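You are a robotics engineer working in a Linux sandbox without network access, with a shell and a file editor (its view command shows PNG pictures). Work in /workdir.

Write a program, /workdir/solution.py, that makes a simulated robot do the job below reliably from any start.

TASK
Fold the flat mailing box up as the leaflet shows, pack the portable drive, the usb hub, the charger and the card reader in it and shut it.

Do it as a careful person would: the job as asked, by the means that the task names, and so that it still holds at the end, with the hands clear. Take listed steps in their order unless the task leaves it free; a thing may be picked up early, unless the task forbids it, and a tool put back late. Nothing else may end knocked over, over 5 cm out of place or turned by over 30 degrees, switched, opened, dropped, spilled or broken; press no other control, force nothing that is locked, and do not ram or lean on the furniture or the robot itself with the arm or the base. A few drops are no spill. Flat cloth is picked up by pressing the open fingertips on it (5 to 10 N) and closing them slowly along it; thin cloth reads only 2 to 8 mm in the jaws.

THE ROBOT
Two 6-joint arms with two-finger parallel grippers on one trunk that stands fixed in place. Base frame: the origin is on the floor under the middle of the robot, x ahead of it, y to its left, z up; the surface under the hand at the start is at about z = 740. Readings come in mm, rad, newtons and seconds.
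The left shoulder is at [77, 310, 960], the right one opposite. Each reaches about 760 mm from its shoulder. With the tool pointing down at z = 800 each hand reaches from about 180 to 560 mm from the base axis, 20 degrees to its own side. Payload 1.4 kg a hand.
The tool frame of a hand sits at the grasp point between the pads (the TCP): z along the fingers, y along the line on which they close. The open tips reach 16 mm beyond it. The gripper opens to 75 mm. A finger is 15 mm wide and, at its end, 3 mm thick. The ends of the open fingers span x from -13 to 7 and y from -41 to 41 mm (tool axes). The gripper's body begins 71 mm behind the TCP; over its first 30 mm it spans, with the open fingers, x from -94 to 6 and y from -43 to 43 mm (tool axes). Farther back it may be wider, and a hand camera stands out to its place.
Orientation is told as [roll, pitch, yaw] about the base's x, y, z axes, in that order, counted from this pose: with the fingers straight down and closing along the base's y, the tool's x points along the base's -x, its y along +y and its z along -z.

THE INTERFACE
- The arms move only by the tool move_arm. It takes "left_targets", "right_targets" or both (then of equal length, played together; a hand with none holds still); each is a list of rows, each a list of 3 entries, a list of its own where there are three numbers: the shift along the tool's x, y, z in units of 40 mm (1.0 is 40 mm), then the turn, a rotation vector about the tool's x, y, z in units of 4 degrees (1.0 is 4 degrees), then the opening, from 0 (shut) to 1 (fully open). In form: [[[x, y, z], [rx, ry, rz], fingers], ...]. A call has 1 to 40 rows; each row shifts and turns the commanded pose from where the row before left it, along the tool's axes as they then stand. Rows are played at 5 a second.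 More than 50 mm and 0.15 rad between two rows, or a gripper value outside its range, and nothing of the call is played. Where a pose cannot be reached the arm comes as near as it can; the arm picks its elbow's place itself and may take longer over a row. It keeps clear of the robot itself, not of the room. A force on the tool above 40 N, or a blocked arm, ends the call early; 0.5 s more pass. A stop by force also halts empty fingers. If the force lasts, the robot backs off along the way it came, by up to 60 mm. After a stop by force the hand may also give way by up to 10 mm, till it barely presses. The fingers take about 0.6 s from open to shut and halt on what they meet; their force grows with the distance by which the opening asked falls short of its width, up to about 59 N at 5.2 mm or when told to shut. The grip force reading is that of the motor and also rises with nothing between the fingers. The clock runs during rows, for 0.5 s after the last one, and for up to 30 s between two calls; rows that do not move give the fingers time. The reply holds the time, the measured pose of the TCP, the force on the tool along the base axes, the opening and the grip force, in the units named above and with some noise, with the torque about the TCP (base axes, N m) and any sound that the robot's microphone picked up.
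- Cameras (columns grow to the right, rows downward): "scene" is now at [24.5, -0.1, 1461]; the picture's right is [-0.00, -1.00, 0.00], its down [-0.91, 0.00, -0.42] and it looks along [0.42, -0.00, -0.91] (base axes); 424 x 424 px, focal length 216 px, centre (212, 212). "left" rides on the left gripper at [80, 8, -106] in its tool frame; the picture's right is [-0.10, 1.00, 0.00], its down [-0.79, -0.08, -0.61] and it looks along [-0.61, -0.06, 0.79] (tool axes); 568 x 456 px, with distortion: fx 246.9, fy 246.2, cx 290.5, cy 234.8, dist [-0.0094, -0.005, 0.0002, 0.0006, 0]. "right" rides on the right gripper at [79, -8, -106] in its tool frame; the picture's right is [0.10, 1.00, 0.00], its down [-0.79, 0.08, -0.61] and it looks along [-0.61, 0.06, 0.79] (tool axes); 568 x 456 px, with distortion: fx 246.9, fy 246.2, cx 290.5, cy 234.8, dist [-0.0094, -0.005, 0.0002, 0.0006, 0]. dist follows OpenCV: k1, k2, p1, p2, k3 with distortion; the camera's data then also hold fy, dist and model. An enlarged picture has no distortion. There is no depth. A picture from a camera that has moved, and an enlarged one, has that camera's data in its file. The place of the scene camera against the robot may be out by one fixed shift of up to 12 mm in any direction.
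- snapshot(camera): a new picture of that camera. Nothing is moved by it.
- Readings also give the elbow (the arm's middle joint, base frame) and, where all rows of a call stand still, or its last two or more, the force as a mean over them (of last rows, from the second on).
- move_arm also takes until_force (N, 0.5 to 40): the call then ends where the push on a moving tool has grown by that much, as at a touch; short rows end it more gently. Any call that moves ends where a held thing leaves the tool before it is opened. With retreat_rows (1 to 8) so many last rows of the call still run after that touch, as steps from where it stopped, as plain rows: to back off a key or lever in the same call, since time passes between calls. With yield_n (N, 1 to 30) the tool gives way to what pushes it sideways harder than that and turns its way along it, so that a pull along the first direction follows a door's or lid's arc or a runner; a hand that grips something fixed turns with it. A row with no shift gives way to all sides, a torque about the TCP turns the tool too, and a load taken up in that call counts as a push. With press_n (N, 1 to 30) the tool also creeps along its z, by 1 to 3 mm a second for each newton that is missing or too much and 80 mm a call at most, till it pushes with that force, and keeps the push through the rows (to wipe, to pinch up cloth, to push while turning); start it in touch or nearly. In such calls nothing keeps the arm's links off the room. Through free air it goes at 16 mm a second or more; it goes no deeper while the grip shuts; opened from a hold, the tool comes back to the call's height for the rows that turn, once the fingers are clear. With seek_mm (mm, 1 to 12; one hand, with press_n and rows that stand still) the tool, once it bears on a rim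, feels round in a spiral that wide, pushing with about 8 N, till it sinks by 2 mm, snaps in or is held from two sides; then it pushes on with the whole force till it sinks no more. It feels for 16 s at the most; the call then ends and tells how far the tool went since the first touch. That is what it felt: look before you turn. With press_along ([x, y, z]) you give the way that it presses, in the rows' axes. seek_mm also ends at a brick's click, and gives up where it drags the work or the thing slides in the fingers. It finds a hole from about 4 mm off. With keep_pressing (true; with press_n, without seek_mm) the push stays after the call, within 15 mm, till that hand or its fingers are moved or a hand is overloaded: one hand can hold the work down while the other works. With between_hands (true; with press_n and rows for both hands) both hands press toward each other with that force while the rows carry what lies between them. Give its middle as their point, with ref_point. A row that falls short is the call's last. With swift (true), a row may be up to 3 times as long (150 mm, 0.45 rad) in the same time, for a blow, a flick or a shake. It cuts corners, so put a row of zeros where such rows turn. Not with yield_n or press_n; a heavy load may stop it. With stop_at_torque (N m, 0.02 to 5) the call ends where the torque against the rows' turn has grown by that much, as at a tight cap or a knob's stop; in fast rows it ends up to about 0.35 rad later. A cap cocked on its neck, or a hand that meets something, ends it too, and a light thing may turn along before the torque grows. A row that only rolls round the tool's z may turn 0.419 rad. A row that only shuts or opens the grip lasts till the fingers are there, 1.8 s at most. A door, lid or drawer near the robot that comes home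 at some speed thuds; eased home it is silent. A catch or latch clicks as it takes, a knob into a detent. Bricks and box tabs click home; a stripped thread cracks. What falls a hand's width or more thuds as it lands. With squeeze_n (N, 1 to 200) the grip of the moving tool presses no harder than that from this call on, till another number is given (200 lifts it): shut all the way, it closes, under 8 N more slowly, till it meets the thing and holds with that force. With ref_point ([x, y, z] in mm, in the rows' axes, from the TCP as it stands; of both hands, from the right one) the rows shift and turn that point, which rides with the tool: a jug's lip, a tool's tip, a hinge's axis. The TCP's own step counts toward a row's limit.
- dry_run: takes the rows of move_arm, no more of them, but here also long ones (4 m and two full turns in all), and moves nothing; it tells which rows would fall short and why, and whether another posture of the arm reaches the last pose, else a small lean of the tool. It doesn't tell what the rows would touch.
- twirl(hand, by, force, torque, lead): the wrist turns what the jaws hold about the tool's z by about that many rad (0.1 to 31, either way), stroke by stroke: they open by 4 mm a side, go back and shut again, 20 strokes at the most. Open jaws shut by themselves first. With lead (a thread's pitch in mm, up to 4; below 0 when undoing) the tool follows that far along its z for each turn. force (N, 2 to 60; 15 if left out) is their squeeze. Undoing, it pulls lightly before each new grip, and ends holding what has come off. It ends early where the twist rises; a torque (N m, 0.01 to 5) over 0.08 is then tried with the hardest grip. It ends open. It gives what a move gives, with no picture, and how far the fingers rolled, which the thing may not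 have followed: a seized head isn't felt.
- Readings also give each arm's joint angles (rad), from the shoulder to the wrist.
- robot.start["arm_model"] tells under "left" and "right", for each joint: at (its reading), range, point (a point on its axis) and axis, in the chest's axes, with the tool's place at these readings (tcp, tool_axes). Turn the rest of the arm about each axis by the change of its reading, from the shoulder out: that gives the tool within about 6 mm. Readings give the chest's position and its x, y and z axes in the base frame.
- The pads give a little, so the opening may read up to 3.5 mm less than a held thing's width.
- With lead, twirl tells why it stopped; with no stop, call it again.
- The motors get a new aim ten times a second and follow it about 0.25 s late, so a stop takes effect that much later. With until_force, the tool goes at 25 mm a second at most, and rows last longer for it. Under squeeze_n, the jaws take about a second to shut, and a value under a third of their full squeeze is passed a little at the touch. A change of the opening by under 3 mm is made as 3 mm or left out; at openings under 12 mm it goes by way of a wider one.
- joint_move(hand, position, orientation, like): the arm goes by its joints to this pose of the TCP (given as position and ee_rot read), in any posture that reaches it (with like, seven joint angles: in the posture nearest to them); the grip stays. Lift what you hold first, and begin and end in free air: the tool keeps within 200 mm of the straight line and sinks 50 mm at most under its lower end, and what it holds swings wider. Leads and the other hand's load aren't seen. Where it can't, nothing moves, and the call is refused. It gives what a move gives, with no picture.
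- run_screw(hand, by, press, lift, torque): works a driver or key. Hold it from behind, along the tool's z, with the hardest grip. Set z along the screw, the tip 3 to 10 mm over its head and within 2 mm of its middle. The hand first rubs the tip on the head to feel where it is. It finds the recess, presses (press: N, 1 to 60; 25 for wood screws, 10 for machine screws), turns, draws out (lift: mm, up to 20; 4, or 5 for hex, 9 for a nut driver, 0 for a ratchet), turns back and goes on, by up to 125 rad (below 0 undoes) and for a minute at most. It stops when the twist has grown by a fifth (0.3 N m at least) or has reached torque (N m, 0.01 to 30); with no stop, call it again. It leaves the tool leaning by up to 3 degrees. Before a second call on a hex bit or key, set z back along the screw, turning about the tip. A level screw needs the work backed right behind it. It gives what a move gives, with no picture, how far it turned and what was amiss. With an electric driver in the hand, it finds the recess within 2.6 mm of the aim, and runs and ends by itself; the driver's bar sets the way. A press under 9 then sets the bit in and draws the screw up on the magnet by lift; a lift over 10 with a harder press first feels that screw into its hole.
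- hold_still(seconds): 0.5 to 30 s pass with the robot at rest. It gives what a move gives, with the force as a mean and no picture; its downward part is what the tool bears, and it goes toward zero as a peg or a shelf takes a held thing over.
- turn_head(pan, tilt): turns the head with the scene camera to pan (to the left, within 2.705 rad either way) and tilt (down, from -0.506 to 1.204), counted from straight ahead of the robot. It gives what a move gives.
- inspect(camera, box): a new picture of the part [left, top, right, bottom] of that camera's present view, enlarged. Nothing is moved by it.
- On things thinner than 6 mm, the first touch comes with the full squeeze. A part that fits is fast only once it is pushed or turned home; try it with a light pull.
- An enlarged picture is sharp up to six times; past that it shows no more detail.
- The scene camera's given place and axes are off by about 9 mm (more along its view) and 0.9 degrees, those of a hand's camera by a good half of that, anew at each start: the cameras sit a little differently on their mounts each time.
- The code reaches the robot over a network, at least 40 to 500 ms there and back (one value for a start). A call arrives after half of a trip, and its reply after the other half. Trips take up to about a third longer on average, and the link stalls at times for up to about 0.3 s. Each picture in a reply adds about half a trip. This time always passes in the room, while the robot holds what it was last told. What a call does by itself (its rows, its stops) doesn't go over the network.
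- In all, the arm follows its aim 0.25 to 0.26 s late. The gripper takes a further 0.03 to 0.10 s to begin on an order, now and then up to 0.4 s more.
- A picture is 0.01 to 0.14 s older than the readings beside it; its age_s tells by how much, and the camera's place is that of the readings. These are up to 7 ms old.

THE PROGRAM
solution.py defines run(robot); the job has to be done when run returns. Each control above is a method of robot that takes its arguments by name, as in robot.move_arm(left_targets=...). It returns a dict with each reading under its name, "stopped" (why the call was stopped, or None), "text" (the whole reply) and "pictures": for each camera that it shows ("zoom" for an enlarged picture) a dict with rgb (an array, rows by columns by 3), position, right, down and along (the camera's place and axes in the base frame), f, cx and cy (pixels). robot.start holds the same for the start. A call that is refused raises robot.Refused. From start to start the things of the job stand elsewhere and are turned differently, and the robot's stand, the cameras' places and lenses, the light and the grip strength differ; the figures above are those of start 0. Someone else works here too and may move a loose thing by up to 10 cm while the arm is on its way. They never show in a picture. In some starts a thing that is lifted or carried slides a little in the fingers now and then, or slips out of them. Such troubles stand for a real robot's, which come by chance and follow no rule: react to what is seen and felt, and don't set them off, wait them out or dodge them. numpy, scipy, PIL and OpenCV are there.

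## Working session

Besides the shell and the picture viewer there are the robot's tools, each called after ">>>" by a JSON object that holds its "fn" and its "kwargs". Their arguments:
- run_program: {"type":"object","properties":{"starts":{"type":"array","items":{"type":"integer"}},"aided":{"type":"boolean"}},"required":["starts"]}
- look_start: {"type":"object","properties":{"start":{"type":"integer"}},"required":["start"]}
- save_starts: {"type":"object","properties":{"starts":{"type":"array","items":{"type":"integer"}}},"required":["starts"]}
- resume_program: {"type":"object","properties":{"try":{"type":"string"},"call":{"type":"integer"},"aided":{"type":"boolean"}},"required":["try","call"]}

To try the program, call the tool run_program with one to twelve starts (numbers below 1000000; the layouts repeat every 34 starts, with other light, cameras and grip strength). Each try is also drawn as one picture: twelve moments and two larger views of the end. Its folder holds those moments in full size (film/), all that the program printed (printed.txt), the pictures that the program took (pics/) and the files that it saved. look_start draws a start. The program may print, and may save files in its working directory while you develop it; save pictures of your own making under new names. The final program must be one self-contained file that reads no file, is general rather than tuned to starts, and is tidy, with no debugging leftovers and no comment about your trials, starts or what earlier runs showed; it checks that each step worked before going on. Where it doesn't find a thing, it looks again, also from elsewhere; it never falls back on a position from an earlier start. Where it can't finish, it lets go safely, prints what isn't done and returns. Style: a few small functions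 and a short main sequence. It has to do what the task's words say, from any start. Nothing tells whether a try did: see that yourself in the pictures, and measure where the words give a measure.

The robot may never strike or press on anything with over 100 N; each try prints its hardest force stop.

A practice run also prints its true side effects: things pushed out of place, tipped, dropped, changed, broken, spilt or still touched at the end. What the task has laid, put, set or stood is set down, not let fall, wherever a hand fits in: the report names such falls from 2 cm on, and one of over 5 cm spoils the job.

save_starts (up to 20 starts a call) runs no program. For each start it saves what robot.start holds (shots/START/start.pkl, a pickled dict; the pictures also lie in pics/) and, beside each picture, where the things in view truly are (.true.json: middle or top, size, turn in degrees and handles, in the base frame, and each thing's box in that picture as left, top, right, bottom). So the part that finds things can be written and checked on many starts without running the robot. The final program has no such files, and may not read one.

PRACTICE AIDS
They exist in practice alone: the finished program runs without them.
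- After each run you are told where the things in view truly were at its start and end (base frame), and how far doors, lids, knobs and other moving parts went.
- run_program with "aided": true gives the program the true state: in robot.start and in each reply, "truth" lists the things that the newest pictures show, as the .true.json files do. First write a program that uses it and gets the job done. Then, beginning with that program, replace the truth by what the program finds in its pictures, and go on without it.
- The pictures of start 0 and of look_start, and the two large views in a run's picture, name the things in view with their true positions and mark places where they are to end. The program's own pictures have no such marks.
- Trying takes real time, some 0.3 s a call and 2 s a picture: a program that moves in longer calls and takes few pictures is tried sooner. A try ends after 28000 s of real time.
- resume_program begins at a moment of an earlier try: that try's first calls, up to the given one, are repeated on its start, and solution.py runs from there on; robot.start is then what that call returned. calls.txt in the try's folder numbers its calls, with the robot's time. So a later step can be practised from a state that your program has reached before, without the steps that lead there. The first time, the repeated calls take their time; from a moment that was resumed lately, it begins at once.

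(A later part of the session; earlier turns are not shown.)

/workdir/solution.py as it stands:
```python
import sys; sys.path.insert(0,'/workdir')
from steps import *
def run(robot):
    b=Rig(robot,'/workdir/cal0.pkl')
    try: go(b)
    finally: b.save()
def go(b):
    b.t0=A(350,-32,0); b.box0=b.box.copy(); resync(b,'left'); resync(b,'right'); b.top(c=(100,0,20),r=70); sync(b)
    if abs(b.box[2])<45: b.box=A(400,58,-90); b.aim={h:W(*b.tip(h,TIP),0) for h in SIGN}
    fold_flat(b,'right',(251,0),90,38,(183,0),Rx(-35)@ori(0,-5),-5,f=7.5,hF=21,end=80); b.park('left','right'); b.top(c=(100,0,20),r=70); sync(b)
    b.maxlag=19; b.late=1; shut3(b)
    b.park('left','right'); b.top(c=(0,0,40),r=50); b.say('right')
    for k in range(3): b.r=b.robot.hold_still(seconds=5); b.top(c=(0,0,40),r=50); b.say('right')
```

```bash
cd /workdir; wc steps.py; cat steps.py
```

```text
  374  1228 27506 steps.py
from ex import *
UP=A(0,0,1)
def hold(b,h,u=0,v=55,F=22,pitch=-10,yaw=0,lean=15):
    sg=SIGN[h]; w=W((u,sg*v,70),Rx(-lean*sg)@ori(-yaw*sg,pitch),0)
    b.move(h,b.aim[h].but(F=Z3)); p=b.aim[h].p
    b.move(h,A(p[0],p[1],max(p[2],70)),w,A(u,sg*v,12)); b.move(h,A(u,sg*v,3),dict(F=(0,0,-F)),step=10,dF=4)
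def unhold(b,h,to=None):
    p=b.aim[h].p
    b.move(h,dict(F=Z3),A(p[0],p[1],70),*([to] if to is not None else []),dF=5)
def both(b,h,pts,opts,**kw):
    o=OTHER[h]; w=b.path(h,*pts,**kw); a0=b.aim[o]; a1=a0.but(**opts); n=len(w)
    return b.run({h:w,o:[a1.but(p=a0.p+(a1.p-a0.p)*(k+1)/n,F=a0.F+(a1.F-a0.F)*(k+1)/n) for k in range(n)]})
def lift_side(b,h,u=0,F=13,lean=-2):
    sg=SIGN[h]; d=A(0,-sg,0); e=A(u,146.7*sg,0); R=ori(0,0,-lean*sg); at=(0,-2*sg,16); F0=b.aim[OTHER[h]].F
    b.move(h,W(e-8*d+70*UP,R,0,at=at),e-8*d+10*UP); b.move(h,dict(p=e-7*d,F=-4*UP),e,step=8); z=b.tip(h)[0][2]
    both(b,h,[dict(p=e+z*UP,F=F*d-3*UP)],dict(F=F0-0.5*F*d),dF=2); b.say(h,f'edge z{z:.1f}')
    def arc(t,f,ft=0):
        c,s=cs(t); return dict(p=A(u,sg*(101.6+45*c),z+45*s),F=f*(c*d-s*UP)+ft*(s*d+c*UP))
    b.move(h,arc(0,F),arc(10,F,3),arc(20,F,5),arc(30,F,5),arc(40,F,5),arc(52,F-1,5),step=1.5,dF=1); b.say(h,'52')
    both(b,h,[arc(35,3,1),dict(p=e-8*d+20*UP,F=Z3)],dict(F=F0),step=8,dF=3); b.say(h,'rel')
    return z
def set_side(b,h,z,u=0,F=22,top=164):
    sg=SIGN[h]; d=A(0,-sg,0); e=A(u,146.7*sg,0)
    def st(t,f,r=36,fr=0):
        c,s=cs(t); return dict(p=A(u,sg*(101.6+r*c+2*s),1.3+r*s-3*c),F=f*A(0,-sg*s,c)+fr*(c*d-s*UP))
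    b.move(h,dict(p=e-6*d+(z+2)*UP,R=ori(0,0,-30*sg)),dict(p=e+2*d+(z+2)*UP,F=3*d),step=6); b.say(h,'under')
    b.move(h,st(20,4,41,4),st(30,4,40,4),st(45,5,38,2),st(60,5),dict(st(70,4),R=ori(0,0,-20*sg)),step=5); b.say(h,'70')
    b.move(h,*[st(t,4) for t in range(80,131,10)],st(140,8),st(150,F*0.7),st(top,F),step=8); b.say(h,'over')
    b.move(h,st(130,2),st(110,0),A(u,sg*110,60),step=12,dF=4); b.say(h,'rel')
def can(b,h,w,m=0.06):
    try: a,d=b.solve(h,w)
    except RuntimeError: return False
    p,R=fk(h,a); c=p+R@A(80,0,-106)
    return min((a-LO).min(),(HI-a).min())>m and (c[0]>200 or c[2]>868)
def wall_frame(h,side):
    sg=SIGN[h]; c,s=cs(side); return A(0,sg*c,s),A(0,-sg*s,c),Rx(-sg*(90-side))
def fold_ear(b,h,end,start=-22,top=160,flip=False,side=82,hgt=26):
    sg=SIGN[h]; a,n,L=wall_frame(h,side); d=A(end,0,0); ax=np.cross(d,n); P=A(end*68.2,sg*101.6,1.3)
    r=47 if end<0 and not flip else 35
    def st(t,g,f=0,ahead=0):
        Q=rotv(ax*np.radians(t)); lean=(18 if flip else -10 if end>0 else 0)*np.clip((110-t)/70,0,1)
        R=L@Ry(lean)@ori(180*flip)
        return W(P+hgt*a+Q@d*r+n*np.clip((t-100)/10,0,5),rotv(ax*np.radians(t+ahead))@R,g/75,f*Q@np.cross(ax,d),at=(3,0,16))
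    def ok(t,g,f=0):
        return next(w for k in range(0,33,3) for w in [st(t,g,f,k)] if can(b,h,w) and can(b,h,w.but(p=w.p+45*UP)))
    w=ok(start,36 if flip else 48); b.jmove(**{h:w.but(p=w.p+45*UP)}); b.move(h,w); b.say(h,'down')
    b.move(h,ok(start+5,24),ok(start+12,12),ok(start+20,6),turn=7); b.say(h,'fork')
    ts=[t for t in range(start+25,top+1,5) if can(b,h,st(t,6,1.5))]
    b.move(h,*[st(t,6,1.5) for t in ts],turn=7); b.say(h,f'ear{ts[-1]}')
    e=0.57*(ts[-1]-10); w=ok(e,6); b.move(h,*[ok(t,6) for t in np.linspace(ts[-1],e,6)],w.but(g=0.4),w.but(g=0.4,p=w.p+45*UP),turn=8); b.say(h,'rel')
    return int(e)
def ears(b,h):
    fold_ear(b,h,1); pinch_ear(b,h); fold_ear(b,h,-1,fold_ear(b,h,-1),flip=True)
def pinch_ear(b,h,side=85,r=34,hgt=24):
    sg=SIGN[h]; a,n,L=wall_frame(h,side); d=A(1,0,0); P=A(68.2,sg*101.6,1.3); R=L@ori(0,-8)
    def st(t,out,g=None):
        c,s=cs(t); gap=r*s+out+2.6
        return W(P+hgt*a+d*r*c+n*(gap/2-out-1.3),R,(gap if g is None else g)/75,at=(6.5,0,16))
    w=st(55,12); b.jmove(**{h:w.but(p=w.p+40*UP)}); b.move(h,w); b.say(h,'down')
    b.move(h,st(70,10),st(90,8),st(110,5),st(130,2),step=8); b.say(h,'130')
    b.move(h,st(145,0),st(160,0),st(175,0,0),st(175,0,0),st(175,0,0),step=8); b.say(h,f"flat {b.r[h+'_opening']}")
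    w=st(130,4); b.move(h,st(160,2),st(145,3),w,st(110,4),st(90,4),st(75,4),step=10); b.move(h,b.aim[h].p+40*UP); b.say(h,'rel')
def grip_side(b,h,u=0,side=84,F=3):
    sg=SIGN[h]; a,n,L=wall_frame(h,side); w=W(A(u,sg*101.6,1.3)+22*a,L@ori(0,-8),0.5)
    b.move(h,w.but(p=w.p+50*UP),w); b.move(h,dict(g=0)); b.move(h,dict(F=-F*UP)); b.say(h,f"grip {b.r[h+'_opening']}")
def ungrip(b,h):
    b.move(h,dict(F=Z3),dict(g=0.4),dict(g=0.4),dict(g=0.4),b.aim[h].p+50*UP)
def flap(end,t,psi,r,hinge=48):
    c,s=cs(t); c2,s2=cs(t+psi)
    return A(end*(71.6+hinge*c+(r-hinge)*c2),0,1.3+hinge*s+(r-hinge)*s2),A(-end*s2,0,c2)
def lift_end(b,h,end,r,v,F,steps,pitch=0,lean=8,up=1,ft=3.5):
    sg=SIGN[h]; d=A(0,-sg,0); F0=b.aim[OTHER[h]].F
    def arc(t,psi,f,ft=0,out=0):
        p,T=flap(end,t,psi,r); return dict(p=p+A(0,sg*(v+out),z),F=f*d+ft*T)
    z=0; e=arc(0,0,0)['p']*[1,1,0]
    b.move(h,W(e-9*d+70*UP,ori(0,pitch,-lean*sg),0,at=(0,-2*sg,16)),e-9*d+10*UP); b.move(h,dict(p=e-8*d,F=-4*UP),e-4*d,step=8); z=b.tip(h)[0][2]-1.3
    t,psi=steps[0]; b.aim[h]=b.aim[h].but(at=(0,-2*sg,17-up))
    both(b,h,[dict(p=A(*(arc(t,psi,0)['p'][:2]),z+up+0.3),F=F*d-3*UP)],dict(F=F0-0.5*F*d),dF=2); b.say(h,f'edge z{z:.1f}')
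    for t,psi in steps[1:]:
        b.move(h,arc(t,psi,F+psi/20,ft+psi/18),step=2.5 if t<=10 else 5,dF=0.7); b.say(h,(t,psi))
        if b.aim[h].p[1]*sg-b.tip(h)[0][1]*sg>20: break
    both(b,h,[arc(t*0.8,psi*0.5,F*0.5,1),arc(t*0.6,psi*0.4,0,0,3),arc(t*0.6,psi*0.4,0,0,18)],dict(F=F0),step=10,dF=3); b.say(h,'rel')
def roll_over(b,h,v=-70):
    sg=SIGN[h]; R=ori(-90*sg)
    def st(u,z,g=0,F=Z3): return W((u-g/2,v,z),R,g/75,F)
    def arc(psi,g,f,rho=34):
        c,s=cs(psi); return st(-70+rho*s-(1.3+3*(g==0))*c,46.3+rho*c+1.3*s,g,f*A(c,0,-s))
    b.move(h,A(*b.aim[h].p[:2],115)); b.jmove(**{h:st(-135,115)}); b.move(h,st(-151,95),st(-151,58)); b.say(h,'behind')
    b.move(h,st(-140,60,0,(1,0,1)),st(-120,71,0,(2,0,1)),st(-100,77,0,(3,0,0)),step=8)
    bias=track(b,h,[[arc(0,0,3.5),arc(15,0,4.5)],[arc(35,0,5)],[arc(55,0,6)],[arc(70,0,6.5),arc(80,0,7)],[arc(81+k,8+8*k,7) for k in range(7)]])
    b.move(h,st(-36,38,56,(0,0,-9)),st(-36,33,48,(0,0,-9)),st(-36,28,40,(0,0,-9)),step=4); b.say(h,'down')
    b.move(h,st(-37,22,36,(0,0,-8)),st(-40,18,33,(0,0,-6)),step=4); b.say(h,'down')
    for g in (24,16,12,8,4):
        b.move(h,st(-73+max(g,9.4)/2+g/2,20,g),step=3); b.say(h,f"{g} o{b.r[h+'_opening']} f{b.r[h+'_finger_force']}")
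    b.move(h,dict(g=0.3),dict(g=0.3),dict(g=0.3)); b.say(h,'open'); b.move(h,b.aim[h].p+70*UP); b.say(h,'rel')
def curl(b,h,v=-55,d=14):
    sg=SIGN[h]; C=A(-7.5,0,16); S=C+d*A(-.707,0,-.707)
    def edge(t,psi,pitch,F,at=S,r=95):
        p,T=flap(-1,t,psi,r); return W(p-1.3*T+A(0,v,0),Rx(-12*sg)@ori(0,pitch),0,F,at)
    w=edge(46,0,3,Z3); b.move(h,A(*b.aim[h].p[:2],115)); b.move(h,w.but(p=w.p+A(-12,0,30)),w.but(p=w.p+A(-10,0,0))); b.say(h,'behind')
    b.move(h,edge(55,0,3,(1.5,0,-0.5)),edge(70,2,5,(2.5,0,-1)),edge(85,8,12,(3,0,-2)),edge(90,26,20,(2.5,0,-7)),edge(90,42,20,(2,0,-6)),edge(90,60,20,(2,0,-5)),step=6); b.say(h,'edge')
    b.move(h,edge(90,75,20,(2,0,-7.5),C,81),edge(90,90,18,(1.5,0,-9),C,81),edge(90,100,18,(1,0,-13),C,81),step=5); b.say(h,'press')
    b.move(h,edge(80,80,20,(0,0,-3),C,81),edge(60,60,20,Z3,C,95),A(-110,v,105),step=10); b.say(h,'rel')
def tuck_in(b,h,v=-70,g=50):
    sg=SIGN[h]; R=ori(-90*sg); c=A(-69,v,46.3); at=A(0,-g/2-1.5,16)
    def face(t,psi,F,rho=41):
        p,T=flap(-1,t,psi,48+rho); return W(p-2.8*T+A(0,v,0),R,g/75,F,at)
    w=face(52,40,Z3); b.jmove(**{h:w.but(p=w.p+A(-16,0,25))}); b.move(h,w.but(p=w.p+A(-14,0,0))); b.say(h,'behind')
    b.move(h,face(64,42,(1,0,-0.3)),face(78,46,(2,0,-1.3)),face(87,52,(2.5,0,-3)),step=6); f=4; goal=0
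    for k in range(16):
        d=b.tip(h)[0]-c; th=np.degrees(np.arctan2(d[0],d[2]))%360; b.say(h,f'th{th:.0f} r{np.hypot(d[0],d[2]):.0f} f{f:.1f}')
        if th>142: break
        if k: f=np.clip(f+(goal-th-3)*0.2,5,12)
        goal=th+12; co,si=cs(goal); c2,s2=cs(th+6+np.interp(th,[60,110,140],[8,0,0])); rho=np.interp(goal,[90,130,175],[39,36,34])
        b.move(h,W(c+rho*A(si,0,co),R,g/75,f*A(c2,0,-s2),at),step=4)
def squeeze(b,h):
    p=b.tip(h)[0]; v=b.aim[h].p[1]
    b.move(h,dict(p=A(-46,v,7),F=(-2.5,0,-5)),step=3); b.say(h,'low')
    b.move(h,dict(p=A(-46,v,6),F=(-5,0,0)),step=3); b.say(h,'level')
    for g in (40,32):
        b.move(h,dict(g=g/75,at=(0,-g/2-1.5,16),p=b.aim[h].p,F=(-np.clip((g-20)*0.5,0,5),0,0)),step=3); b.say(h,f"{g} o{b.r[h+'_opening']} f{b.r[h+'_finger_force']}")
    for k in range(8):
        o=b.r[h+'_opening']; b.move(h,dict(g=0,at=(0,0,16),p=A(-73+min(o,24)/2,v,7),F=Z3),step=3); b.say(h,f"o{b.r[h+'_opening']} f{b.r[h+'_finger_force']}")
    b.move(h,dict(g=0.4),dict(g=0.4),dict(g=0.4)); b.say(h,'open'); b.move(h,b.aim[h].p+70*UP); b.say(h,'rel')
def lift_back(b,h,r=130,F=9):
    sg=SIGN[h]; d=A(0,-sg,0); F0=b.aim[OTHER[h]].F; at=(0,-2*sg,16)
    def arc(t,f,ft=0,out=0,z=0):
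        p,T=flap(1,t,min(t,8),r,45); return W(p+A(0,sg*(134.5+out),z),Rx(-min(2+t/3,12)*sg)@ori(0,-9+t/10),0,f*d+ft*T,at)
    w=arc(0,0,0,9,-1.3); b.jmove(**{h:w.but(p=w.p+70*UP)}); b.move(h,w.but(p=w.p+10*UP)); b.move(h,w.but(F=-4*UP),w.p+5*d,step=8); z=b.tip(h)[0][2]
    both(b,h,[arc(0,F,-3,0,z-1)],dict(F=F0-0.7*F*d),dF=2); b.say(h,f'edge z{z:.1f}')
    for t in (5,15,30,50,70,86):
        b.move(h,*[arc(k,F,2.2,0,z-1) for k in np.arange(t-5 if t<=5 else t-10,t+1,5)[1:]],step=4 if t<=5 else 10,dF=1); b.say(h,t)
    both(b,h,[arc(75,F,1),arc(60,F*0.7,0.5),arc(48,2),arc(46,0,0,3),arc(46,0,0,20)],dict(F=F0),step=15,dF=3); b.say(h,'rel')
def flatten(b,h,v=20):
    sg=SIGN[h]
    def st(t,f,up=0):
        p,T=flap(1,t,0,110); return W(p+A(0,sg*v,0)+(1.3+up)*T,Rx(-15*sg)@ori(0,-20),0,-f*T)
    b.jmove(**{h:st(60,0,30)}); b.move(h,st(50,0),st(40,1),st(30,2),st(20,2.5),st(10,2.5),step=10); b.say(h,'10')
    b.move(h,st(0,4),st(0,15),step=10,dF=4); b.say(h,'0')
    b.move(h,st(0,3),st(10,0),st(25,0),st(40,0),step=10,dF=4); b.say(h,'up')
    for k in range(3): b.r=b.robot.hold_still(seconds=2); b.say(h,'wait')
def raise_back(b,h='right',r=105):
    o=OTHER[h]; sg=SIGN[h]; R=Rx(-45*sg)@ori(0,-5)
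    grip_side(b,o,-30,90,0); g=b.aim[o]
    def arc(t,f,v=110,back=0):
        p,T=flap(1,t,np.clip(t/3,0,6),r,45); return W(p+A(0,sg*v,0)-back*T,R,0,f*T)
    w=W((71.6+r,sg*150,8),R,0)
    b.move(o,dict(p=g.p+34*UP,F=0.6*UP)); b.jmove(**{h:w.but(p=w.p+60*UP)}); b.move(h,w); b.say(h,'beside'); b.top(c=(100,0,20),r=70)
    b.move(h,w.p-A(0,sg*38,0),step=10); b.say(h,'under')
    b.run({o:b.path(o,g.but(F=Z3),g.but(F=-8*UP),step=8),h:b.path(h,arc(8,1.5),step=3)}); b.say(h,'down')
    for t in (25,45,65,80,90):
        b.move(h,*[arc(k,2.4,back=np.interp(k,[0,45,90],[18,16,8])) for k in (t-8,t)],step=10); b.say(h,t)
    b.top(c=(60,0,60),r=70)
    b.move(h,*[arc(k,f,back=16) for k,f in((75,1.5),(60,0.5),(45,0),(30,0))],step=15); b.say(h,'back')
    b.move(h,b.aim[h].p+A(0,sg*45,0)); b.say(h,'rel'); ungrip(b,o); b.say(o,'free')
ITEMS={'portable drive':('left',54,(8,60),0),'usb hub':('left',32,(8,6),0),'charger':('right',40,(38,-52),90),'card reader':('right',40,(-18,-52),90)}
def pack(b,name):
    for k in range(3):
        b.snap('scene'); t=b.truth[name]; x=b.truth['flat mailing box']
        try: return pack1(b,name,Rz(-x['yaw']-90)@(A(*t['centre'])-x['centre'])*[1,1,0],t['yaw']-x['yaw'])
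        except RuntimeError as e:
            print(e); h=ITEMS[name][0]; resync(b,h); b.park(h)
def pack1(b,name,p,yaw):
    h,wd,(u,v),ty=ITEMS[name]
    w=next(w for y in sorted([(yaw+k*180) for k in(-2,-1,0,1,2)],key=lambda y:abs(y-ty)) for pitch in (0,) for w in [W(p+4*UP,ori(y,pitch),min(1,(wd+22)/75),at=(-3,0,16))] if can(b,h,w))
    b.jmove(**{h:w.but(p=w.p+70*UP)}); b.move(h,w); b.say(h,'at'); b.move(h,dict(g=0)); b.say(h,f"grip {b.r[h+'_opening']}")
    b.move(h,b.aim[h].p+66*UP,step=15); b.say(h,f"up {b.r[h+'_opening']}")
    b.move(h,dict(p=A(u,v,70),R=ori(ty)),step=40,turn=8); b.move(h,A(u,v,16)); b.move(h,dict(p=A(u,v,6),F=-3*UP),step=5); b.say(h,'set')
    b.move(h,dict(g=(wd+6)/75,F=Z3)); b.move(h,A(u,v,80)); b.say(h,'rel')
def flatten(b,h='right'):
    o=OTHER[h]; sg=SIGN[h]
    w=W((-68,-sg*60,70),Rx(20*sg)@ori(0,3),0); b.jmove(**{o:w}); b.move(o,w.p-18*UP,dict(p=w.p-23*UP,F=-8*UP),step=10,dF=4); b.say(o,'hold')
    def st(t,f,up=0):
        p,T=flap(1,t,0,115); return W(p+A(0,sg*70,0)+(1.3+up)*T,Rx(-15*sg)@ori(0,-25),0,-f*T)
    b.jmove(**{h:st(50,0,20)}); b.move(h,st(40,0),st(30,1),st(20,2.5),st(10,2.5),step=10); b.say(h,'10')
    b.move(h,st(4,3),step=10,dF=4); b.say(h,'0')
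    b.move(h,st(10,0),st(25,0),st(40,0),step=15,dF=4); b.say(h,'up')
    unhold(b,o); b.say(o,'free')
def corner(R,d=-UP):
    """the corner of the shut fingertips that leads in direction d"""
    e=R.T@d; return A(6.5 if e[0]>0 else -7.5,np.sign(e[1])*2.5,16)
def sweep(b,h,P,d,r,lean,f,end=140,ahead=18):
    """drive the tip round the hinge through P, from outside (0) over the top toward d"""
    goal=None
    for k in range(18):
        e=b.tip(h)[0]-0.8*b.aim[h].F*[1,1,0]-P; th=np.degrees(np.arctan2(e[2],-e@d)); rho=np.hypot(e[2],e@d); b.say(h,f'th{th:.0f} r{rho:.0f} f{f:.1f}')
        if th>end-3: return
        if goal: f=np.clip(f+(goal-th-4)*0.1,3.5,14)
        goal=min(th+ahead,end+1); c,s=cs(goal); c2,s2=cs(max(th+ahead/2,45)); F=f*(s2*d+c2*UP)+np.clip((r-rho)*0.3,-2,2)*(s2*UP-c2*d)
        b.move(h,dict(p=P+r*(s*UP-c*d)+0.8*F*[1,1,0],F=F,R=lean(goal)),step=6,dF=4)
def fold_flat(b,h,P,yaw,wd,hp,hR,pitch,wait=2,f=6,hF=15,t0=0,end=None):
    o=OTHER[h]; sg=SIGN[h]; Q=Rz(yaw); d=Q@A(0,-sg,0); P=A(*P,0); r=wd-10
    def R(t): return Q@Rx(-np.interp(t,[40,110],[45,25])*sg)@ori(0,pitch)
    H=W((*hp,70),Q@hR,0,at=corner(Q@hR)); w=W(P-d*(wd+12)+70*UP,R(0),0,at=(3,0,16))
    b.jmove(**{o:H,h:w}); b.move(h,w.p-50*UP); b.move(h,w.p-62*UP,P-d*(wd-7)+8*UP,step=8); b.say(h,'under')
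    b.move(o,H.p-40*UP); both(b,o,[dict(p=H.p-68*UP,F=-3*UP)],dict(F=(0.7*d+1.5*UP)*(not t0)),step=5,dF=4); b.say(o,'hold'); both(b,o,[dict(F=-hF*UP)],dict(F=(2*d+3*UP)*(not t0)),dF=4); b.say(o,'hold')
    P=P+d*np.clip((b.tip(o)[0]-H.p)@d*0.7,-5,5)
    if t0: b.move(h,dict(p=P+r*(cs(t0)[1]*UP-cs(t0)[0]*d),F=1.5*d+UP),step=6)
    sweep(b,h,P+1.3*UP,d,r,R,f,end or 140)
    if not end:
        b.move(h,dict(p=P+r*d+7*UP,F=-22*UP),step=4,dF=3); b.say(h,'over')
        b.r=b.robot.hold_still(seconds=wait); b.say(h,'held')
    if end and end<110: b.move(h,dict(p=P-22*d+20*UP,F=Z3),P-45*d+22*UP,P-55*d+70*UP,step=12,dF=5)
    else: b.move(h,dict(p=P+(r-4)*d+18*UP,F=-3*UP),dict(p=P+8*d+32*UP,F=Z3),P-8*d+70*UP,step=12,dF=5)
    b.say(h,'rel'); unhold(b,o); b.say(o,'free')
def turn_box(b,to):
    h='right'; w=W((-68,-15,28),Rx(24)@ori(90),0.4); b.jmove(right=w.but(p=w.p+50*UP)); b.move(h,w); b.move(h,dict(g=0)); b.say(h,f"grip {b.r[h+'_opening']}")
    w=b.aim[h]; o,B=b.frame(); way=[]
    for k in np.linspace(0,1,21)[1:]:
        x=b.box+(A(*to)-b.box)*k; Q=B.T@Rz(x[2]); way.append(w.but(p=B.T@(A(x[0],x[1],TABLE)-o)+Q@w.p,R=Q@w.R))
    b.run({h:way}); setbox(b,to); b.say(h,'turned'); ungrip(b,h); b.say(h,'free')
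def shut(b,r=118):
    h,o='right','left'; Q=Rz(90)
    hR=Q@Rx(-35)@ori(0,-5); H=W((-68,0,75),hR,0,at=corner(hR))
    def st(t,f,back=0,rad=0):
        a=min(t,90)-np.interp(t,[0,20,80,98],[0,6,6,0])*(t<98); a=np.interp(t,[0,20,98],[0,14,90]); psi=t-a
        p,T=flap(1,a,psi,45.3+r,45.3); E=A(T[2],0,-T[0])
        return W(p-(1.3+back)*T,Q@Rx(np.interp(t,[120,170],[45,15]))@ori(0,-5),0,f*T-rad*E,at=(3,0,16))
    w=W((262,0,8),st(0,0).R,0,at=(3,0,16))
    b.jmove(left=H,right=w.but(p=w.p+70*UP)); b.move(o,H.p-20*UP,dict(p=H.p-28*UP,F=-10*UP),step=10,dF=4); b.say(o,'hold')
    b.move(h,w,A(228,0,8),step=15); b.say(h,'under')
    for t in (30,50,70,90,110,125,140):
        b.move(h,*[st(k,np.interp(k,[85,100],[2,2.8]),np.interp(k,[0,45,70],[10,5,0])) for k in (t-10,t)],step=10); b.say(h,t)
    b.top(c=(30,0,60),r=70)
    b.move(o,dict(F=Z3),W((-92,0,64),Q@Rx(-55)@ori(0,-5),0,at=(0,0,16)),dF=5); b.say(o,'free')
    for t in (150,156):
        b.move(h,*[st(k,2.4,0,0.5) for k in (t-3,t)],step=6); b.say(h,t)
    b.move(o,A(-74,0,66),dict(p=A(-58,0,66),F=(2.5,0,0)),step=5,dF=1); b.say(o,'tuck'); b.top(c=(0,0,40),r=50)
    for t in (161,166,170):
        b.move(h,*[st(k,3,-1,1) for k in (t-2,t)],step=6); b.say(h,t)
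    b.move(o,dict(p=A(-75,0,66),F=Z3),A(-140,0,90)); b.say(o,'free')
    for t in (175,180):
        b.move(h,*[st(k,5,0,-1) for k in (t-3,t)],step=6); b.say(h,t)
    b.top(c=(0,0,40),r=50)
    b.move(h,st(180,20),dF=3); b.say(h,'press'); b.r=b.robot.hold_still(seconds=2); b.say(h,'held')
    b.move(h,st(180,0),st(180,0,40),dF=4,step=10); b.say(h,'rel')
def lidst(t,f,back=0,rad=0,r=118):
    a=np.interp(t,[0,20,98],[0,14,90]); p,T=flap(1,a,t-a,45.3+r,45.3); E=A(T[2],0,-T[0])
    return W(p-(1.3+back)*T,Rz(90)@Rx(np.interp(t,[120,170],[45,15]))@ori(0,-5),0,f*T-rad*E,at=(3,0,16))
def shut2(b):
    h,o='right','left'; Q=Rz(90); st=lidst
    b.move(o,dict(F=Z3),W((-92,0,64),Q@Rx(-55)@ori(0,-5),0,at=(0,0,16)),dF=5); b.say(o,'free')
    for t in (150,156):
        b.move(h,*[st(k,2.4,0,0) for k in (t-3,t)],step=6); b.say(h,t)
    b.move(o,A(-74,0,66),dict(p=A(-58,0,66),F=(2.5,0,0)),step=5,dF=1); b.say(o,'tuck')
    both(b,h,[st(k,2.6,0,-0.3) for k in (158,160,162,164)],dict(p=A(-48,0,60),F=(2.5,0,-1)),step=6); b.say(h,164)
    b.move(h,st(168,3,0,0)); b.say(h,168)
    b.move(o,dict(p=A(-75,0,66),F=Z3),A(-140,0,90)); b.say(o,'free')
    for t in (172,175,178,180):
        b.move(h,st(t,5,0,-1),step=6); b.say(h,t)
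    b.top(c=(0,0,40),r=50)
    b.move(h,st(180,20),dF=3); b.say(h,'press'); b.r=b.robot.hold_still(seconds=2); b.say(h,'held')
    b.move(h,st(180,0),st(180,0,10),dF=4,step=10); b.say(h,'rel')
    b.move(h,st(180,0,40),dF=4,step=10); b.say(h,'rel')

def wing(h,t,th,N=0,ft=0,pin=0,s=95,w=21,out=0):
    sg=SIGN[h]; a=np.interp(t,[13,30,100],[13,26,90]); p,T=flap(1,a,t-a,45.3+s,45.3); E=A(T[2],0,-T[0]); V=A(0,sg,0); c,si=cs(th)
    q=p+V*(97+w*c+1.3*si+out-0.8*N)+T*(w*si-1.3*c)
    return W(q,Rx(-np.interp(th,[55,90],[50,35])*sg)@ori(0,np.interp(q[0],[50,200],[-3,-16])),0,-N*V+ft*T-pin*E,at=(0,-3*sg,16))
def two(b,f,seq,**kw):
    ways={h:b.path(h,*[f(h,*x) for x in seq],**kw) for h in SIGN}; n=max(map(len,ways.values()))
    b.run({h:[w[int(np.ceil((k+1)*len(w)/n))-1] for k in range(n)] for h,w in ways.items()})
def close_wings(b):
    ws={h:wing(h,13,53,out=25) for h in SIGN}
    b.jmove(**{h:w.but(p=w.p+50*UP) for h,w in ws.items()}); two(b,lambda h:ws[h],[()])
    two(b,wing,[(13,53),(13,70,2.5),(14,93,6)],step=5,dF=1); b.say('left','sq'); b.say('right'); b.top(c=(100,0,20),r=70)
    for t in (30,50,70,90,105,120,130,140,150,157):
        two(b,wing,[(k,93,6,np.interp(k,[13,30,90,105],[0,0.9,1,1.5]),np.interp(k,[30,80,110,140],[0.5,2,2,0.3])) for k in (t-7,t)],step=8,dF=1); b.say('left',t); b.say('right')
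        if t in (90,130,157): b.top(c=(50,0,60),r=60)
    two(b,lambda h,N,out:wing(h,157,90,N,out=out),[(0,0),(0,30)],dF=2); b.say('left','rel')
def prebend(b,top=133):
    h,o='right','left'; Q=Rz(90); st=lidst
    hR=Q@Rx(-35)@ori(0,-5); H=W((-68,0,75),hR,0,at=corner(hR)); w=W((262,0,8),st(0,0).R,0,at=(3,0,16))
    b.jmove(left=H,right=w.but(p=w.p+70*UP)); b.move(o,H.p-20*UP,dict(p=H.p-28*UP,F=-10*UP),step=10,dF=4); b.say(o,'hold')
    b.move(h,w,A(228,0,8),step=15); b.say(h,'under')
    b.move(h,*[st(k,np.interp(k,[85,100],[2,2.8]),np.interp(k,[0,45,70],[10,5,0])) for k in list(range(20,top,10))+[top]],step=14); b.say(h,top)
    b.r=b.robot.hold_still(seconds=2)
    b.move(h,*[st(k,f) for k,f in((120,1.8),(105,1),(90,0.4),(75,0),(62,0),(50,0))],step=18); b.say(h,'back')
    b.move(h,b.aim[h].p+A(30,0,30)); unhold(b,o); b.say(o,'free')
def axes(y,z):
    y=y/np.linalg.norm(y); z=z-y*(y@z); z=z/np.linalg.norm(z); return np.c_[np.cross(y,z),y,z]
def vee(h,t,v,N=0,ft=0,up=0,g=52,w=25,s=95):
    sg=SIGN[h]; a=np.interp(t,[50,72,129],[35,48,90]); p,T=flap(1,a,t-a,45.3+s,45.3); V=A(0,sg,0)
    R=axes(sg*(np.sqrt(g*g-w*w)*V+w*T),Ry(np.interp(t,[50,120],[-20,0]))@-UP)
    return W(p+T*(w-1.3-up)+V*(v-0.8*N),R,g/75,-N*V+ft*T,at=(6.5,sg*g/2,16))
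def close_wings(b):
    h,o='right','left'
    H=W((-68,0,75),Rx(-25)@ori(0,-3),0); w=vee(h,52,128)
    b.jmove(left=H,right=w.but(p=w.p+A(-10,-65,10))); b.move(o,H.p-20*UP,dict(p=H.p-28*UP,F=-10*UP),step=10,dF=4); b.say(o,'hold')
    b.move(h,w.p+A(0,-50,0),w); b.say(h,"behind"); b.top(c=(50,0,60),r=70)
    for t in (80,100,115,128):
        b.move(h,*[vee(h,k,128,0,np.interp(k,[70,128],[0,2.1])) for k in (t-14,t-7,t)],step=12); b.say(h,t)
    b.move(o,dict(F=Z3),H.p+A(-5,30,0),A(-60,150,110),vee(o,128,135,up=20),vee(o,128,128),dF=5); b.say(o,'there'); b.top(c=(30,0,80),r=60)
    two(b,vee,[(130,120,0,1.1),(130,108,2.5,1.1),(130,97,5.5,1.1)],step=5,dF=1); b.say('left','sq'); b.say('right'); b.top(c=(30,0,80),r=60)
    for t in (138,146,153,158):
        two(b,vee,[(t,97,5.5,2)],step=6,dF=1); b.say('left',t); b.say('right')
    b.top(c=(30,0,60),r=60)
    two(b,vee,[(158,104,0,1.5),(158,115,0,1)],dF=2); b.say('left','rel')
    two(b,vee,[(158,115,0,0,10),(158,125,0,0,45)],dF=2,step=10); b.say('left','rel')
def turn_left(b,to):
    h='left'; w=W((-20,101.6,28),ori(0,-20),0.45); b.jmove(left=w.but(p=w.p+50*UP,R=Rx(10)@w.R)); b.move(h,w); b.move(h,dict(g=0)); b.say(h,f"grip {b.r[h+'_opening']}")
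    w=b.aim[h]; o,B=b.frame(); way=[]
    for k in np.linspace(0,1,21)[1:]:
        x=b.box+(A(*to)-b.box)*k; Q=B.T@Rz(x[2]); way.append(w.but(p=B.T@(A(x[0],x[1],TABLE)-o)+Q@w.p,R=Q@w.R))
    b.run({h:way}); setbox(b,to); b.say(h,'turned'); ungrip(b,h); b.say(h,'free')
def hook(t,f,v=-80,back=0,s=100):
    a=np.interp(t,[0,20,61,129],[0,14,42,90]); p,T=flap(1,a,t-a,45.3+s,45.3)
    return W(p+A(0,v,0)-(1.3+back)*T,Rx(np.interp(t,[30,90,125],[55,45,30]))@ori(0,-5),0,f*T,at=(6.5,0,16))
def close_wings(b,t0=45):
    h,o='right','left'
    hR=Ry(-35)@ori(-90,-22); H=W((-68,25,75),hR,0,at=corner(hR)); w=hook(t0,0,-150)
    b.jmove(left=H,right=w.but(p=w.p+A(0,-20,30))); b.move(o,H.p-20*UP,dict(p=H.p-28*UP,F=-10*UP),step=10,dF=4); b.say(o,'hold')
    b.move(h,w,hook(t0,0)); b.say(h,'behind'); b.top(c=(50,0,60),r=70)
    for t in (80,100,115,128):
        b.move(h,*[hook(k,np.interp(k,[60,128],[0,2.1]),np.interp(k,[90,120],[-80,-60]),np.interp(k,[60,95],[8,0])) for k in (t-14,t-7,t)],step=12); b.say(h,t)
    b.move(o,dict(F=Z3),H.p+A(-3,10,-12),A(-70,120,80),vee(o,128,150,up=20).but(p=A(-20,190,130)),vee(o,128,135,up=20),vee(o,128,128),dF=5); b.say(o,'there')
    b.run({o:b.path(o,vee(o,128,128,0,1),vee(o,128,128,0,2.1)),h:b.path(h,hook(128,1,-60),hook(128,0,-60,20))})
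    b.move(h,vee(h,128,128,up=22),vee(h,128,128)); b.say(h,'there'); b.top(c=(30,0,80),r=60)
    two(b,vee,[(130,120,0,1.1),(130,108,2.5,1.1),(130,97,5.5,1.1)],step=5,dF=1); b.say('left','sq'); b.say('right'); b.top(c=(30,0,80),r=60)
    for t in (138,146,153,158):
        two(b,vee,[(t,97,5.5,2)],step=6,dF=1); b.say('left',t); b.say('right')
    b.top(c=(30,0,60),r=60)
    two(b,vee,[(158,104,0,1.5),(158,115,0,1)],dF=2); b.say('left','rel')
    two(b,vee,[(158,115,0,0,10),(158,125,0,0,45)],dF=2,step=10); b.say('left','rel')
def vee(h,t,v,w,N=0,F=Z3,up=0,s=105,vi=51,g=None):
    sg=SIGN[h]; a=np.interp(t,[0,20,61,129],[0,14,42,90]); p,T=flap(1,a,t-a,45.3+s,45.3); V=A(0,sg,0); D=(v-vi)*V+w*T
    g=min(75,np.linalg.norm(D)) if g is None else g
    return W(p-T*(1.3+up)+V*(vi-0.8*N),axes(sg*D,-UP),g/75,A(*F)-N*V,at=(6.5,-sg*g/2,16))
def close_wings(b,t0=45):
    h,o='right','left'
    hR=Ry(-35)@ori(-90,-22); H=W((-68,20,75),hR,0,at=corner(hR)); w=hook(t0,0,-150)
    b.jmove(left=H,right=w.but(p=w.p+A(0,-20,30))); b.move(o,H.p-20*UP,dict(p=H.p-28*UP,F=-10*UP),step=10,dF=4); b.say(o,'hold')
    b.move(h,w,hook(t0,0)); b.say(h,'behind')
    b.move(h,*[hook(k,np.interp(k,[60,128],[0,1.6]),-80,np.interp(k,[60,95],[8,0])) for k in (60,70,80,90,100)],step=12); b.say(h,100)
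    b.move(h,vee(h,112,126,0,0,(-1.2,0,-0.7),g=0),vee(h,120,126,0,0,(-1.2,0,-1.2),g=0),step=12); b.say(h,120)
    b.move(h,*[vee(h,120,126,0,0,(-1.2,0,-1.2),g=g) for g in (15,30,45,60,75)]); b.say(h,'open')
    b.move(h,vee(h,127,124,14,0,(-1,0,-1.8)),vee(h,134,122,24,0,(-0.7,0,-2.6)),step=6); b.say(h,134); b.top(c=(30,0,80),r=60)
    b.move(o,dict(F=Z3),H.p+A(-3,10,-12),dF=5); b.say(h,'alone')
    b.move(o,A(-70,120,80),vee(o,134,122,24,up=20).but(p=A(-40,140,160)),vee(o,134,122,24,up=20),vee(o,134,122,24,up=2),dF=5); b.say(o,'there'); b.say(h); b.top(c=(30,0,80),r=60)
    F=(-0.4,0,-1.4)
    two(b,vee,[(134,118,24,0,F),(134,108,24,2.5,F),(134,97,24,5.5,F)],step=3,dF=1); b.say('left','sq'); b.say('right'); b.top(c=(30,0,80),r=60)
    for t in (140,147,153,158):
        two(b,vee,[(t,97,24,5.5,(-0.5,0,-2))],step=6,dF=1); b.say('left',t); b.say('right')
    b.top(c=(30,0,60),r=60)
    two(b,vee,[(158,104,24,0,F),(158,115,24,0,F)],dF=2); b.say('left','rel')
    two(b,vee,[(158,115,24,0,Z3,10),(158,115,24,0,Z3,45)],dF=2,step=10); b.say('left','rel')
def vt(al,psi,k=1,up=0,s=115,r=27,wide=0,rest=52,side=1,v=0):
    c,si=cs(al); E=A(-c,0,si); T=A(-si,0,-c); c2,s2=cs(psi); o=A(71.6,v,46.6); D=E*c2+T*s2; n=E*s2-T*c2
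    inner=o+s*E-1.3*T; outer=o+134*E+r*D+1.3*n; g=np.linalg.norm(outer-inner)-1.5+wide
    N=k*7.4*np.clip((psi-rest)/50,0,1); F=-N*n+k*T*max(0.3,(0.28-N*(0.027+0.134*c2))/0.115)
    return W(inner+up*UP+0.8*F*[1,1,0],axes(side*(outer-inner),-UP),g/75,F,at=(0,-side*(g/2+1.5),16))
def backstop(f,out=0,z=35): return W((73+out-0.8*f,0,z),Rz(90)@Rx(30)@ori(0,-5),0,(-f,0,0),at=(0,2.5,16))
def shut3(b):
    h,o='right','left'; Q=Rz(90); st=lidst
    hR=Q@Rx(-35)@ori(0,-5); H=W((-68,0,75),hR,0,at=corner(hR)); w=W((296,0,8),st(0,0).R,0,at=(3,0,16))
    b.jmove(left=H,right=w.but(p=w.p+70*UP)); b.move(o,H.p-20*UP,dict(p=H.p-28*UP,F=-10*UP),step=10,dF=4); b.say(o,'hold')
    b.move(h,w,A(228,0,8),step=15); b.say(h,'under')
    b.move(h,*[st(k,np.interp(k,[85,100],[2,2.8]),np.interp(k,[0,45,70],[10,5,0])) for k in range(20,121,10)],step=12); b.say(h,120)
    b.move(h,*[st(k,f,r=r).but(R=Q@Rx(40)@ori(0,-5)) for k,f,r in((130,3,105),(140,3.6,85),(150,4,72))],step=8); b.say(h,150)
    b.move(o,dict(F=Z3),W((-105,0,64),hR,0,at=(0,0,16)),A(-125,0,125),dF=5); b.say(o,'free')
    b.move(o,vt(30,50,0,20),vt(30,50,0,4)); b.say(o,'over'); b.top(c=(0,0,60),r=60)
    b.run({o:b.path(o,vt(29,52,0.5),vt(28,54)),h:b.path(h,st(150,2,r=72).but(R=b.aim[h].R),st(150,0,10,r=72).but(R=b.aim[h].R))}); b.say(o,'taken')
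    b.move(h,A(50,0,110),backstop(0,15,70),backstop(0,8)); b.say(h,'behind')
    for al,psi in ((27,65),(25,78),(23,90),(21,101),(18,101),(15,101),(13,100)):
        w=vt(al,psi); b.run({o:b.path(o,w,step=4,dF=1),h:b.path(h,backstop(w.F[0]),step=4,dF=1)}); b.say(o,(al,psi)); b.say(h)
        if al==21: b.top(c=(0,0,60),r=60)
    w=vt(13,100,wide=25).but(F=(0,0,-3)); b.run({o:b.path(o,w,step=4,dF=2),h:b.path(h,backstop(0,3),step=4,dF=2)}); b.say(o,'let go')
    b.move(h,backstop(0,15,70),st(168,0,10,r=85).but(R=Q@Rx(30)@ori(0,-5)),st(168,3,r=85).but(R=Q@Rx(30)@ori(0,-5))); b.say(h,'on lid')
    b.move(o,dict(F=Z3),b.aim[o].p+A(-40,0,40),A(-150,0,120)); b.say(o,'free')
    for t,f in ((172,6),(176,7),(180,8),(180,20)):
        b.move(h,st(t,f,r=85).but(R=Q@Rx(30)@ori(0,-5)),step=6,dF=3); b.say(h,t)
    b.r=b.robot.hold_still(seconds=2); b.say(h,'held')
    b.move(h,dict(F=Z3),b.aim[h].p+8*UP,dF=4,step=10); b.say(h,'rel')
    b.move(h,b.aim[h].p+30*UP,dF=4,step=10); b.say(h,'rel')
```

```bash
cd /workdir; cat lib.py | sed -n 1,200p; ls runs | tr '\n' ' '; for r in 025 026 027 028 029 030 031; do echo "== $r"; cat runs/${r}_start0/solution.py | tail -n +2 | cut -c1-260; done
```

```text
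import numpy as np, cv2, pickle
from scipy.spatial.transform import Rotation as Rot
R0=np.diag([-1.,1,-1])
np.set_printoptions(precision=1,suppress=True,linewidth=160)
def rotv(v): return Rot.from_rotvec(v).as_matrix()
def logr(R): return Rot.from_matrix(R).as_rotvec()
def Rx(d): return rotv([np.radians(d),0,0])
def Ry(d): return rotv([0,np.radians(d),0])
def Rz(d): return rotv([0,0,np.radians(d)])
def A(*x): return np.array(x,float)
def readpose(r,h):
    return np.array(r[h+'_position'],float), Rot.from_euler('xyz',r[h+'_ee_rot']).as_matrix()@R0
class Bot:
    def __init__(s,robot):
        s.robot=robot; s.r=robot.start; s.log=[]
        s.cmd={h:list(readpose(s.r,h))+[min(1,s.r[h+'_opening']/75)] for h in ('left','right')}
    def pose(s,h): return readpose(s.r,h)
    def rows(s,h,way):
        p,R,_=s.cmd[h]; out=[]
        for q,Q,g in way:
            out.append([(R.T@(q-p)/40).tolist(),(np.degrees(logr(R.T@Q))/4).tolist(),float(g)]); p,R=q,Q
        return out
    def play(s,ways,**kw):
        ways={h:[q for a,c in zip([s.cmd[h]]+list(w),w) for q in s.line(h,*c,step=48,turn=8.4,frm=a)] for h,w in ways.items()}
        n=max(len(w) for w in ways.values())
        ways={h:list(w)+[w[-1]]*(n-len(w)) for h,w in ways.items()}
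        for i in range(0,n,40):
            s.r=s.robot.move_arm(**{h+'_targets':s.rows(h,w[i:i+40]) for h,w in ways.items()},**kw)
            extra=[l for l in s.r['text'].split('\n') if not l.startswith(('left_','right_','t:','chest','head','stops so far')) and 'joints allow' not in l]
            if extra: print('TEXT',extra)
            if 'out of reach' in s.r['text']: raise RuntimeError('short')
            for h,w in ways.items():
                s.cmd[h]=list(w[i:i+40][-1])
                if s.r['stopped']: s.cmd[h][:2]=s.pose(h)
            if s.r['stopped']: raise RuntimeError(s.r['stopped'])
        return s.r
    def line(s,h,p=None,R=None,g=None,step=35,turn=7.5,frm=None):
        p0,Q0,g0=frm or s.cmd[h]
        p=p0 if p is None else np.asarray(p,float); R=Q0 if R is None else R; g=g0 if g is None else g
        w=logr(Q0.T@R)
        n=max(1,int(np.ceil(max(np.linalg.norm(p-p0)/step,np.degrees(np.linalg.norm(w))/turn))))
        return [(p0+(p-p0)*k/n,Q0@rotv(w*k/n),g) for k in range(1,n+1)]
    def go(s,h,p=None,R=None,g=None,step=35,turn=7.5,**kw):
        return s.play({h:s.line(h,p,R,g,step,turn)},**kw)
    def snap(s,cam,tag=None,box=None):
        r=s.robot.inspect(camera=cam,box=box) if box else s.robot.snapshot(camera=cam)
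        pic=r['pictures']['zoom' if box else cam]
        s.truth={t['name'].replace('flat mailing box ',''):t for t in r.get('truth',[])}
        s.log.append(dict(tag=tag,cam=cam,pic=pic,read={k:v for k,v in s.r.items() if k not in('pictures','text','truth')},truth=s.truth,cmd={h:list(v) for h,v in s.cmd.items()}))
        return pic
    def save(s): pickle.dump(s.log,open('log.pkl','wb'))
    def show(s,h,tag=''):
        p,R=s.pose(h); print(tag,h[0],p,'cmd-p',s.cmd[h][0]-p,'dR',np.degrees(logr(s.cmd[h][1]@R.T)),'F',np.array(s.r[h+'_wrist_force']),'o',s.r[h+'_opening'])

# ---------------- kinematics
BASE={'left':A(60,300,960),'right':A(60,-300,960)}
LO=A(-2.5,-1.536,0.035,-1.536,-1.536,-2.059); HI=A(2.5,2.059,3.054,1.536,1.536,2.059)
def joints(r,h):
    q=r[h+'_joint angles']; s=1 if h=='left' else -1
    return A(-s*q[0],q[1],q[3],q[4],s*(q[5]-np.pi/2),s*q[6])
def fk(h,a,full=False):
    ex,ey,ez=np.eye(3); p=BASE[h].copy(); pts=[p]; axes=[ez]
    R=rotv(ez*a[0])
    for off,ax,ang in (((20,0,0),ey,a[1]),((0,0,264),ey,a[2]-np.pi/2),((245,0,60),ey,a[3]-np.pi/2),((0,0,-74),ex,a[4]),((0,0,0),ez,a[5])):
        p=p+R@off; pts.append(p); axes.append(R@ax); R=R@rotv(ax*ang)
    p=p+R@A(-44,0,-166.3)
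    return (p,R@R0,np.array(pts),np.array(axes)) if full else (p,R@R0)
def ik(h,p,R):
    W=p-R@A(44,0,166.3)-BASE[h]
    a1=np.arctan2(W[1],W[0]); M=rotv([0,0,-a1])@R@R0
    a5=np.arcsin(np.clip(-M[1,2],-1,1)); th=np.arctan2(M[0,2],M[2,2]); a6=np.arctan2(M[1,0],M[1,1])
    x=np.hypot(W[0],W[1])-20+74*np.sin(th); z=W[2]+74*np.cos(th)
    d=np.hypot(x,z); L1,L2=264,np.hypot(245,60)
    c=(d*d-L1*L1-L2*L2)/(2*L1*L2); bend=np.arccos(np.clip(c,-1,1))
    a2=np.arctan2(x,z)-np.arctan2(L2*np.sin(bend),L1+L2*np.cos(bend))
    a3=bend+np.arctan2(60,245)
    a=A(a1,a2,a3,th-a2-a3+np.pi,a5,a6)
    return a,min((a-LO).min(),(HI-a).min(),bend-0.25 if c<1 else -0.25-(c-1))
002_start0 003_start0 004_start0 005_start0 005_start8 006_start0 007_start0 007_start9 008_start0 009_start0 010_start0 011_start0 012_start0 013_start0 014_start0 015_start0 016_start0 017_start0 018_start0 019_start0 020_start0 021_start0 022_start0 023_start0 024_start0 025_start0 026_start0 027_start0 028_start0 029_start0 030_start0 031_start0 032_start0 033_start0 034_start0 035_start0 036_start0 037_start0 038_start0 039_start0 040_start0 041_start0 042_start0 043_start0 044_start0 045_start0 046_start0 047_start0 048_start0 049_start0 050_start0 051_start0 052_start0 053_start0 054_start0 055_start0 056_start0 057_start0 058_start0 059_start0 060_start0 061_start0 062_start0 063_start0 064_start0 == 025
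from steps import *
def run(robot):
    b=Rig(robot,'/workdir/cal0.pkl')
    try: go(b)
    finally: b.save()
def go(b):
    b.t0=A(350,-32,0); b.box0=b.box.copy()
    b.go('right',g=0.4); resync(b,'right',50); resync(b,'left'); b.top(); b.move('right',b.aim['right'].p+UP); sync(b)
    grip_side(b,'left',u=10); ears(b,'right'); b.top(); ungrip(b,'left'); print('FRONT')
    b.jmove(right=W((-120,-130,90),ori(0,7,8),0)); sync(b)
    hold(b,'left',u=-42,v=30,F=28,pitch=0)
    lift_end(b,'right',-1,78,97,14,[(0,0),(10,0),(20,0),(30,0),(38,0)],pitch=7); b.top()
    hold(b,'left',u=12,v=30,F=28,pitch=5); sync(b)
    lift_end(b,'right',-1,78,97,12,[(10,0),(20,0),(35,0),(50,0),(65,5),(80,10),(92,15),(94,30),(94,45),(94,60)],pitch=7,lean=13,up=12); b.top()
    hold(b,'left',u=22,v=62,F=25,pitch=0,yaw=30); sync(b); print('ROLL')
    roll_over(b,'right'); b.top()
== 026
from steps import *
def run(robot):
    b=Rig(robot,'/workdir/cal0.pkl')
    try: go(b)
    finally: b.save()
def go(b):
    b.t0=A(350,-32,0); b.box0=b.box.copy()
    resync(b,'right'); resync(b,'left'); b.top()
    b.jmove(right=W((-120,-130,90),ori(0,7,8),0)); sync(b)
    hold(b,'left',u=0,v=33,F=24,pitch=3,lean=22)
    lift_end(b,'right',-1,80,97,12,[(0,0),(10,0),(25,0),(40,0),(55,3),(70,6),(85,10),(94,20),(94,40),(94,58),(94,72)],pitch=7); b.top()
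    hold(b,'left',u=22,v=55,F=22,pitch=0,lean=26); sync(b); print('ROLL')
    roll_over(b,'right'); b.top()
== 027
from steps import *
def run(robot):
    b=Rig(robot,'/workdir/cal0.pkl')
    try: go(b)
    finally: b.save()
def probe(b,h,R,z,g,y=-100):
    for x in range(240,120,-4):
        r=b.robot.dry_run(right_targets=b.rows(h,[(A(300,y,740+z)-R@TIP,R,g),(A(x,y,740+z)-R@TIP,R,g)]))
        if 'short' in r['text']: return x+4
def go(b):
    b.t0=A(350,-32,0); b.box0=b.box.copy()
    resync(b,'right'); resync(b,'left',50); b.top(); b.move('right',A(-120,-120,110)); sync(b)
    if hasattr(b.robot,'t') is False or type(b.robot).__name__!='Fake':
        for n,R,z,g in (('y0',ori(0,8),0,0),('y90',ori(90),58,0),('y90',ori(90),75,0),('y90 tilt',Ry(10)@ori(90),58,0),('y70',ori(70),58,0),('y90 open',ori(90),20,0.6)): print(n,z,probe(b,'right',R,z,g))
    hold(b,'left',u=2,v=38,F=22,pitch=3,lean=24); sync(b); print('ROLL')
    roll_over(b,'right'); b.top()
== 028
from steps import *
def run(robot):
    b=Rig(robot,'/workdir/cal0.pkl')
    try: go(b)
    finally: b.save()
def go(b):
    b.t0=A(350,-32,0); b.box0=b.box.copy()
    resync(b,'right'); resync(b,'left',50); b.top(); b.move('right',A(-120,-120,110)); sync(b)
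    hold(b,'left',u=42,v=12,F=24,pitch=0,lean=22); sync(b); print('ROLL')
    roll_over(b,'right'); b.top()
== 029
from steps import *
def run(robot):
    b=Rig(robot,'/workdir/cal0.pkl')
    try: go(b)
    finally: b.save()
def go(b):
    b.t0=A(350,-32,0); b.box0=b.box.copy()
    resync(b,'right'); resync(b,'left',50); b.top(); b.move('right',A(-120,-120,110)); sync(b)
    hold(b,'left',u=42,v=12,F=24,pitch=0,lean=22); sync(b); print('ROLL')
    curl(b,'right'); b.top()
== 030
from steps import *
def run(robot):
    b=Rig(robot,'/workdir/cal0.pkl')
    try: go(b)
    finally: b.save()
def go(b):
    b.t0=A(350,-32,0); b.box0=b.box.copy()
    resync(b,'right'); resync(b,'left',50); b.top(); b.move('right',A(-120,-120,110)); sync(b)
    hold(b,'left',u=42,v=12,F=24,pitch=0,lean=22); sync(b); print('ROLL')
    curl(b,'right'); b.top()
== 031
from steps import *
def run(robot):
    b=Rig(robot,'/workdir/cal0.pkl')
    try: go(b)
    finally: b.save()
def go(b):
    b.t0=A(350,-32,0); b.box0=b.box.copy()
    resync(b,'right'); resync(b,'left',50); b.top(); b.move('right',A(-120,-120,110)); sync(b)
    hold(b,'left',u=42,v=12,F=24,pitch=0,lean=22); sync(b); print('ROLL')
    curl(b,'right'); tuck_in(b,'right'); b.top()
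```

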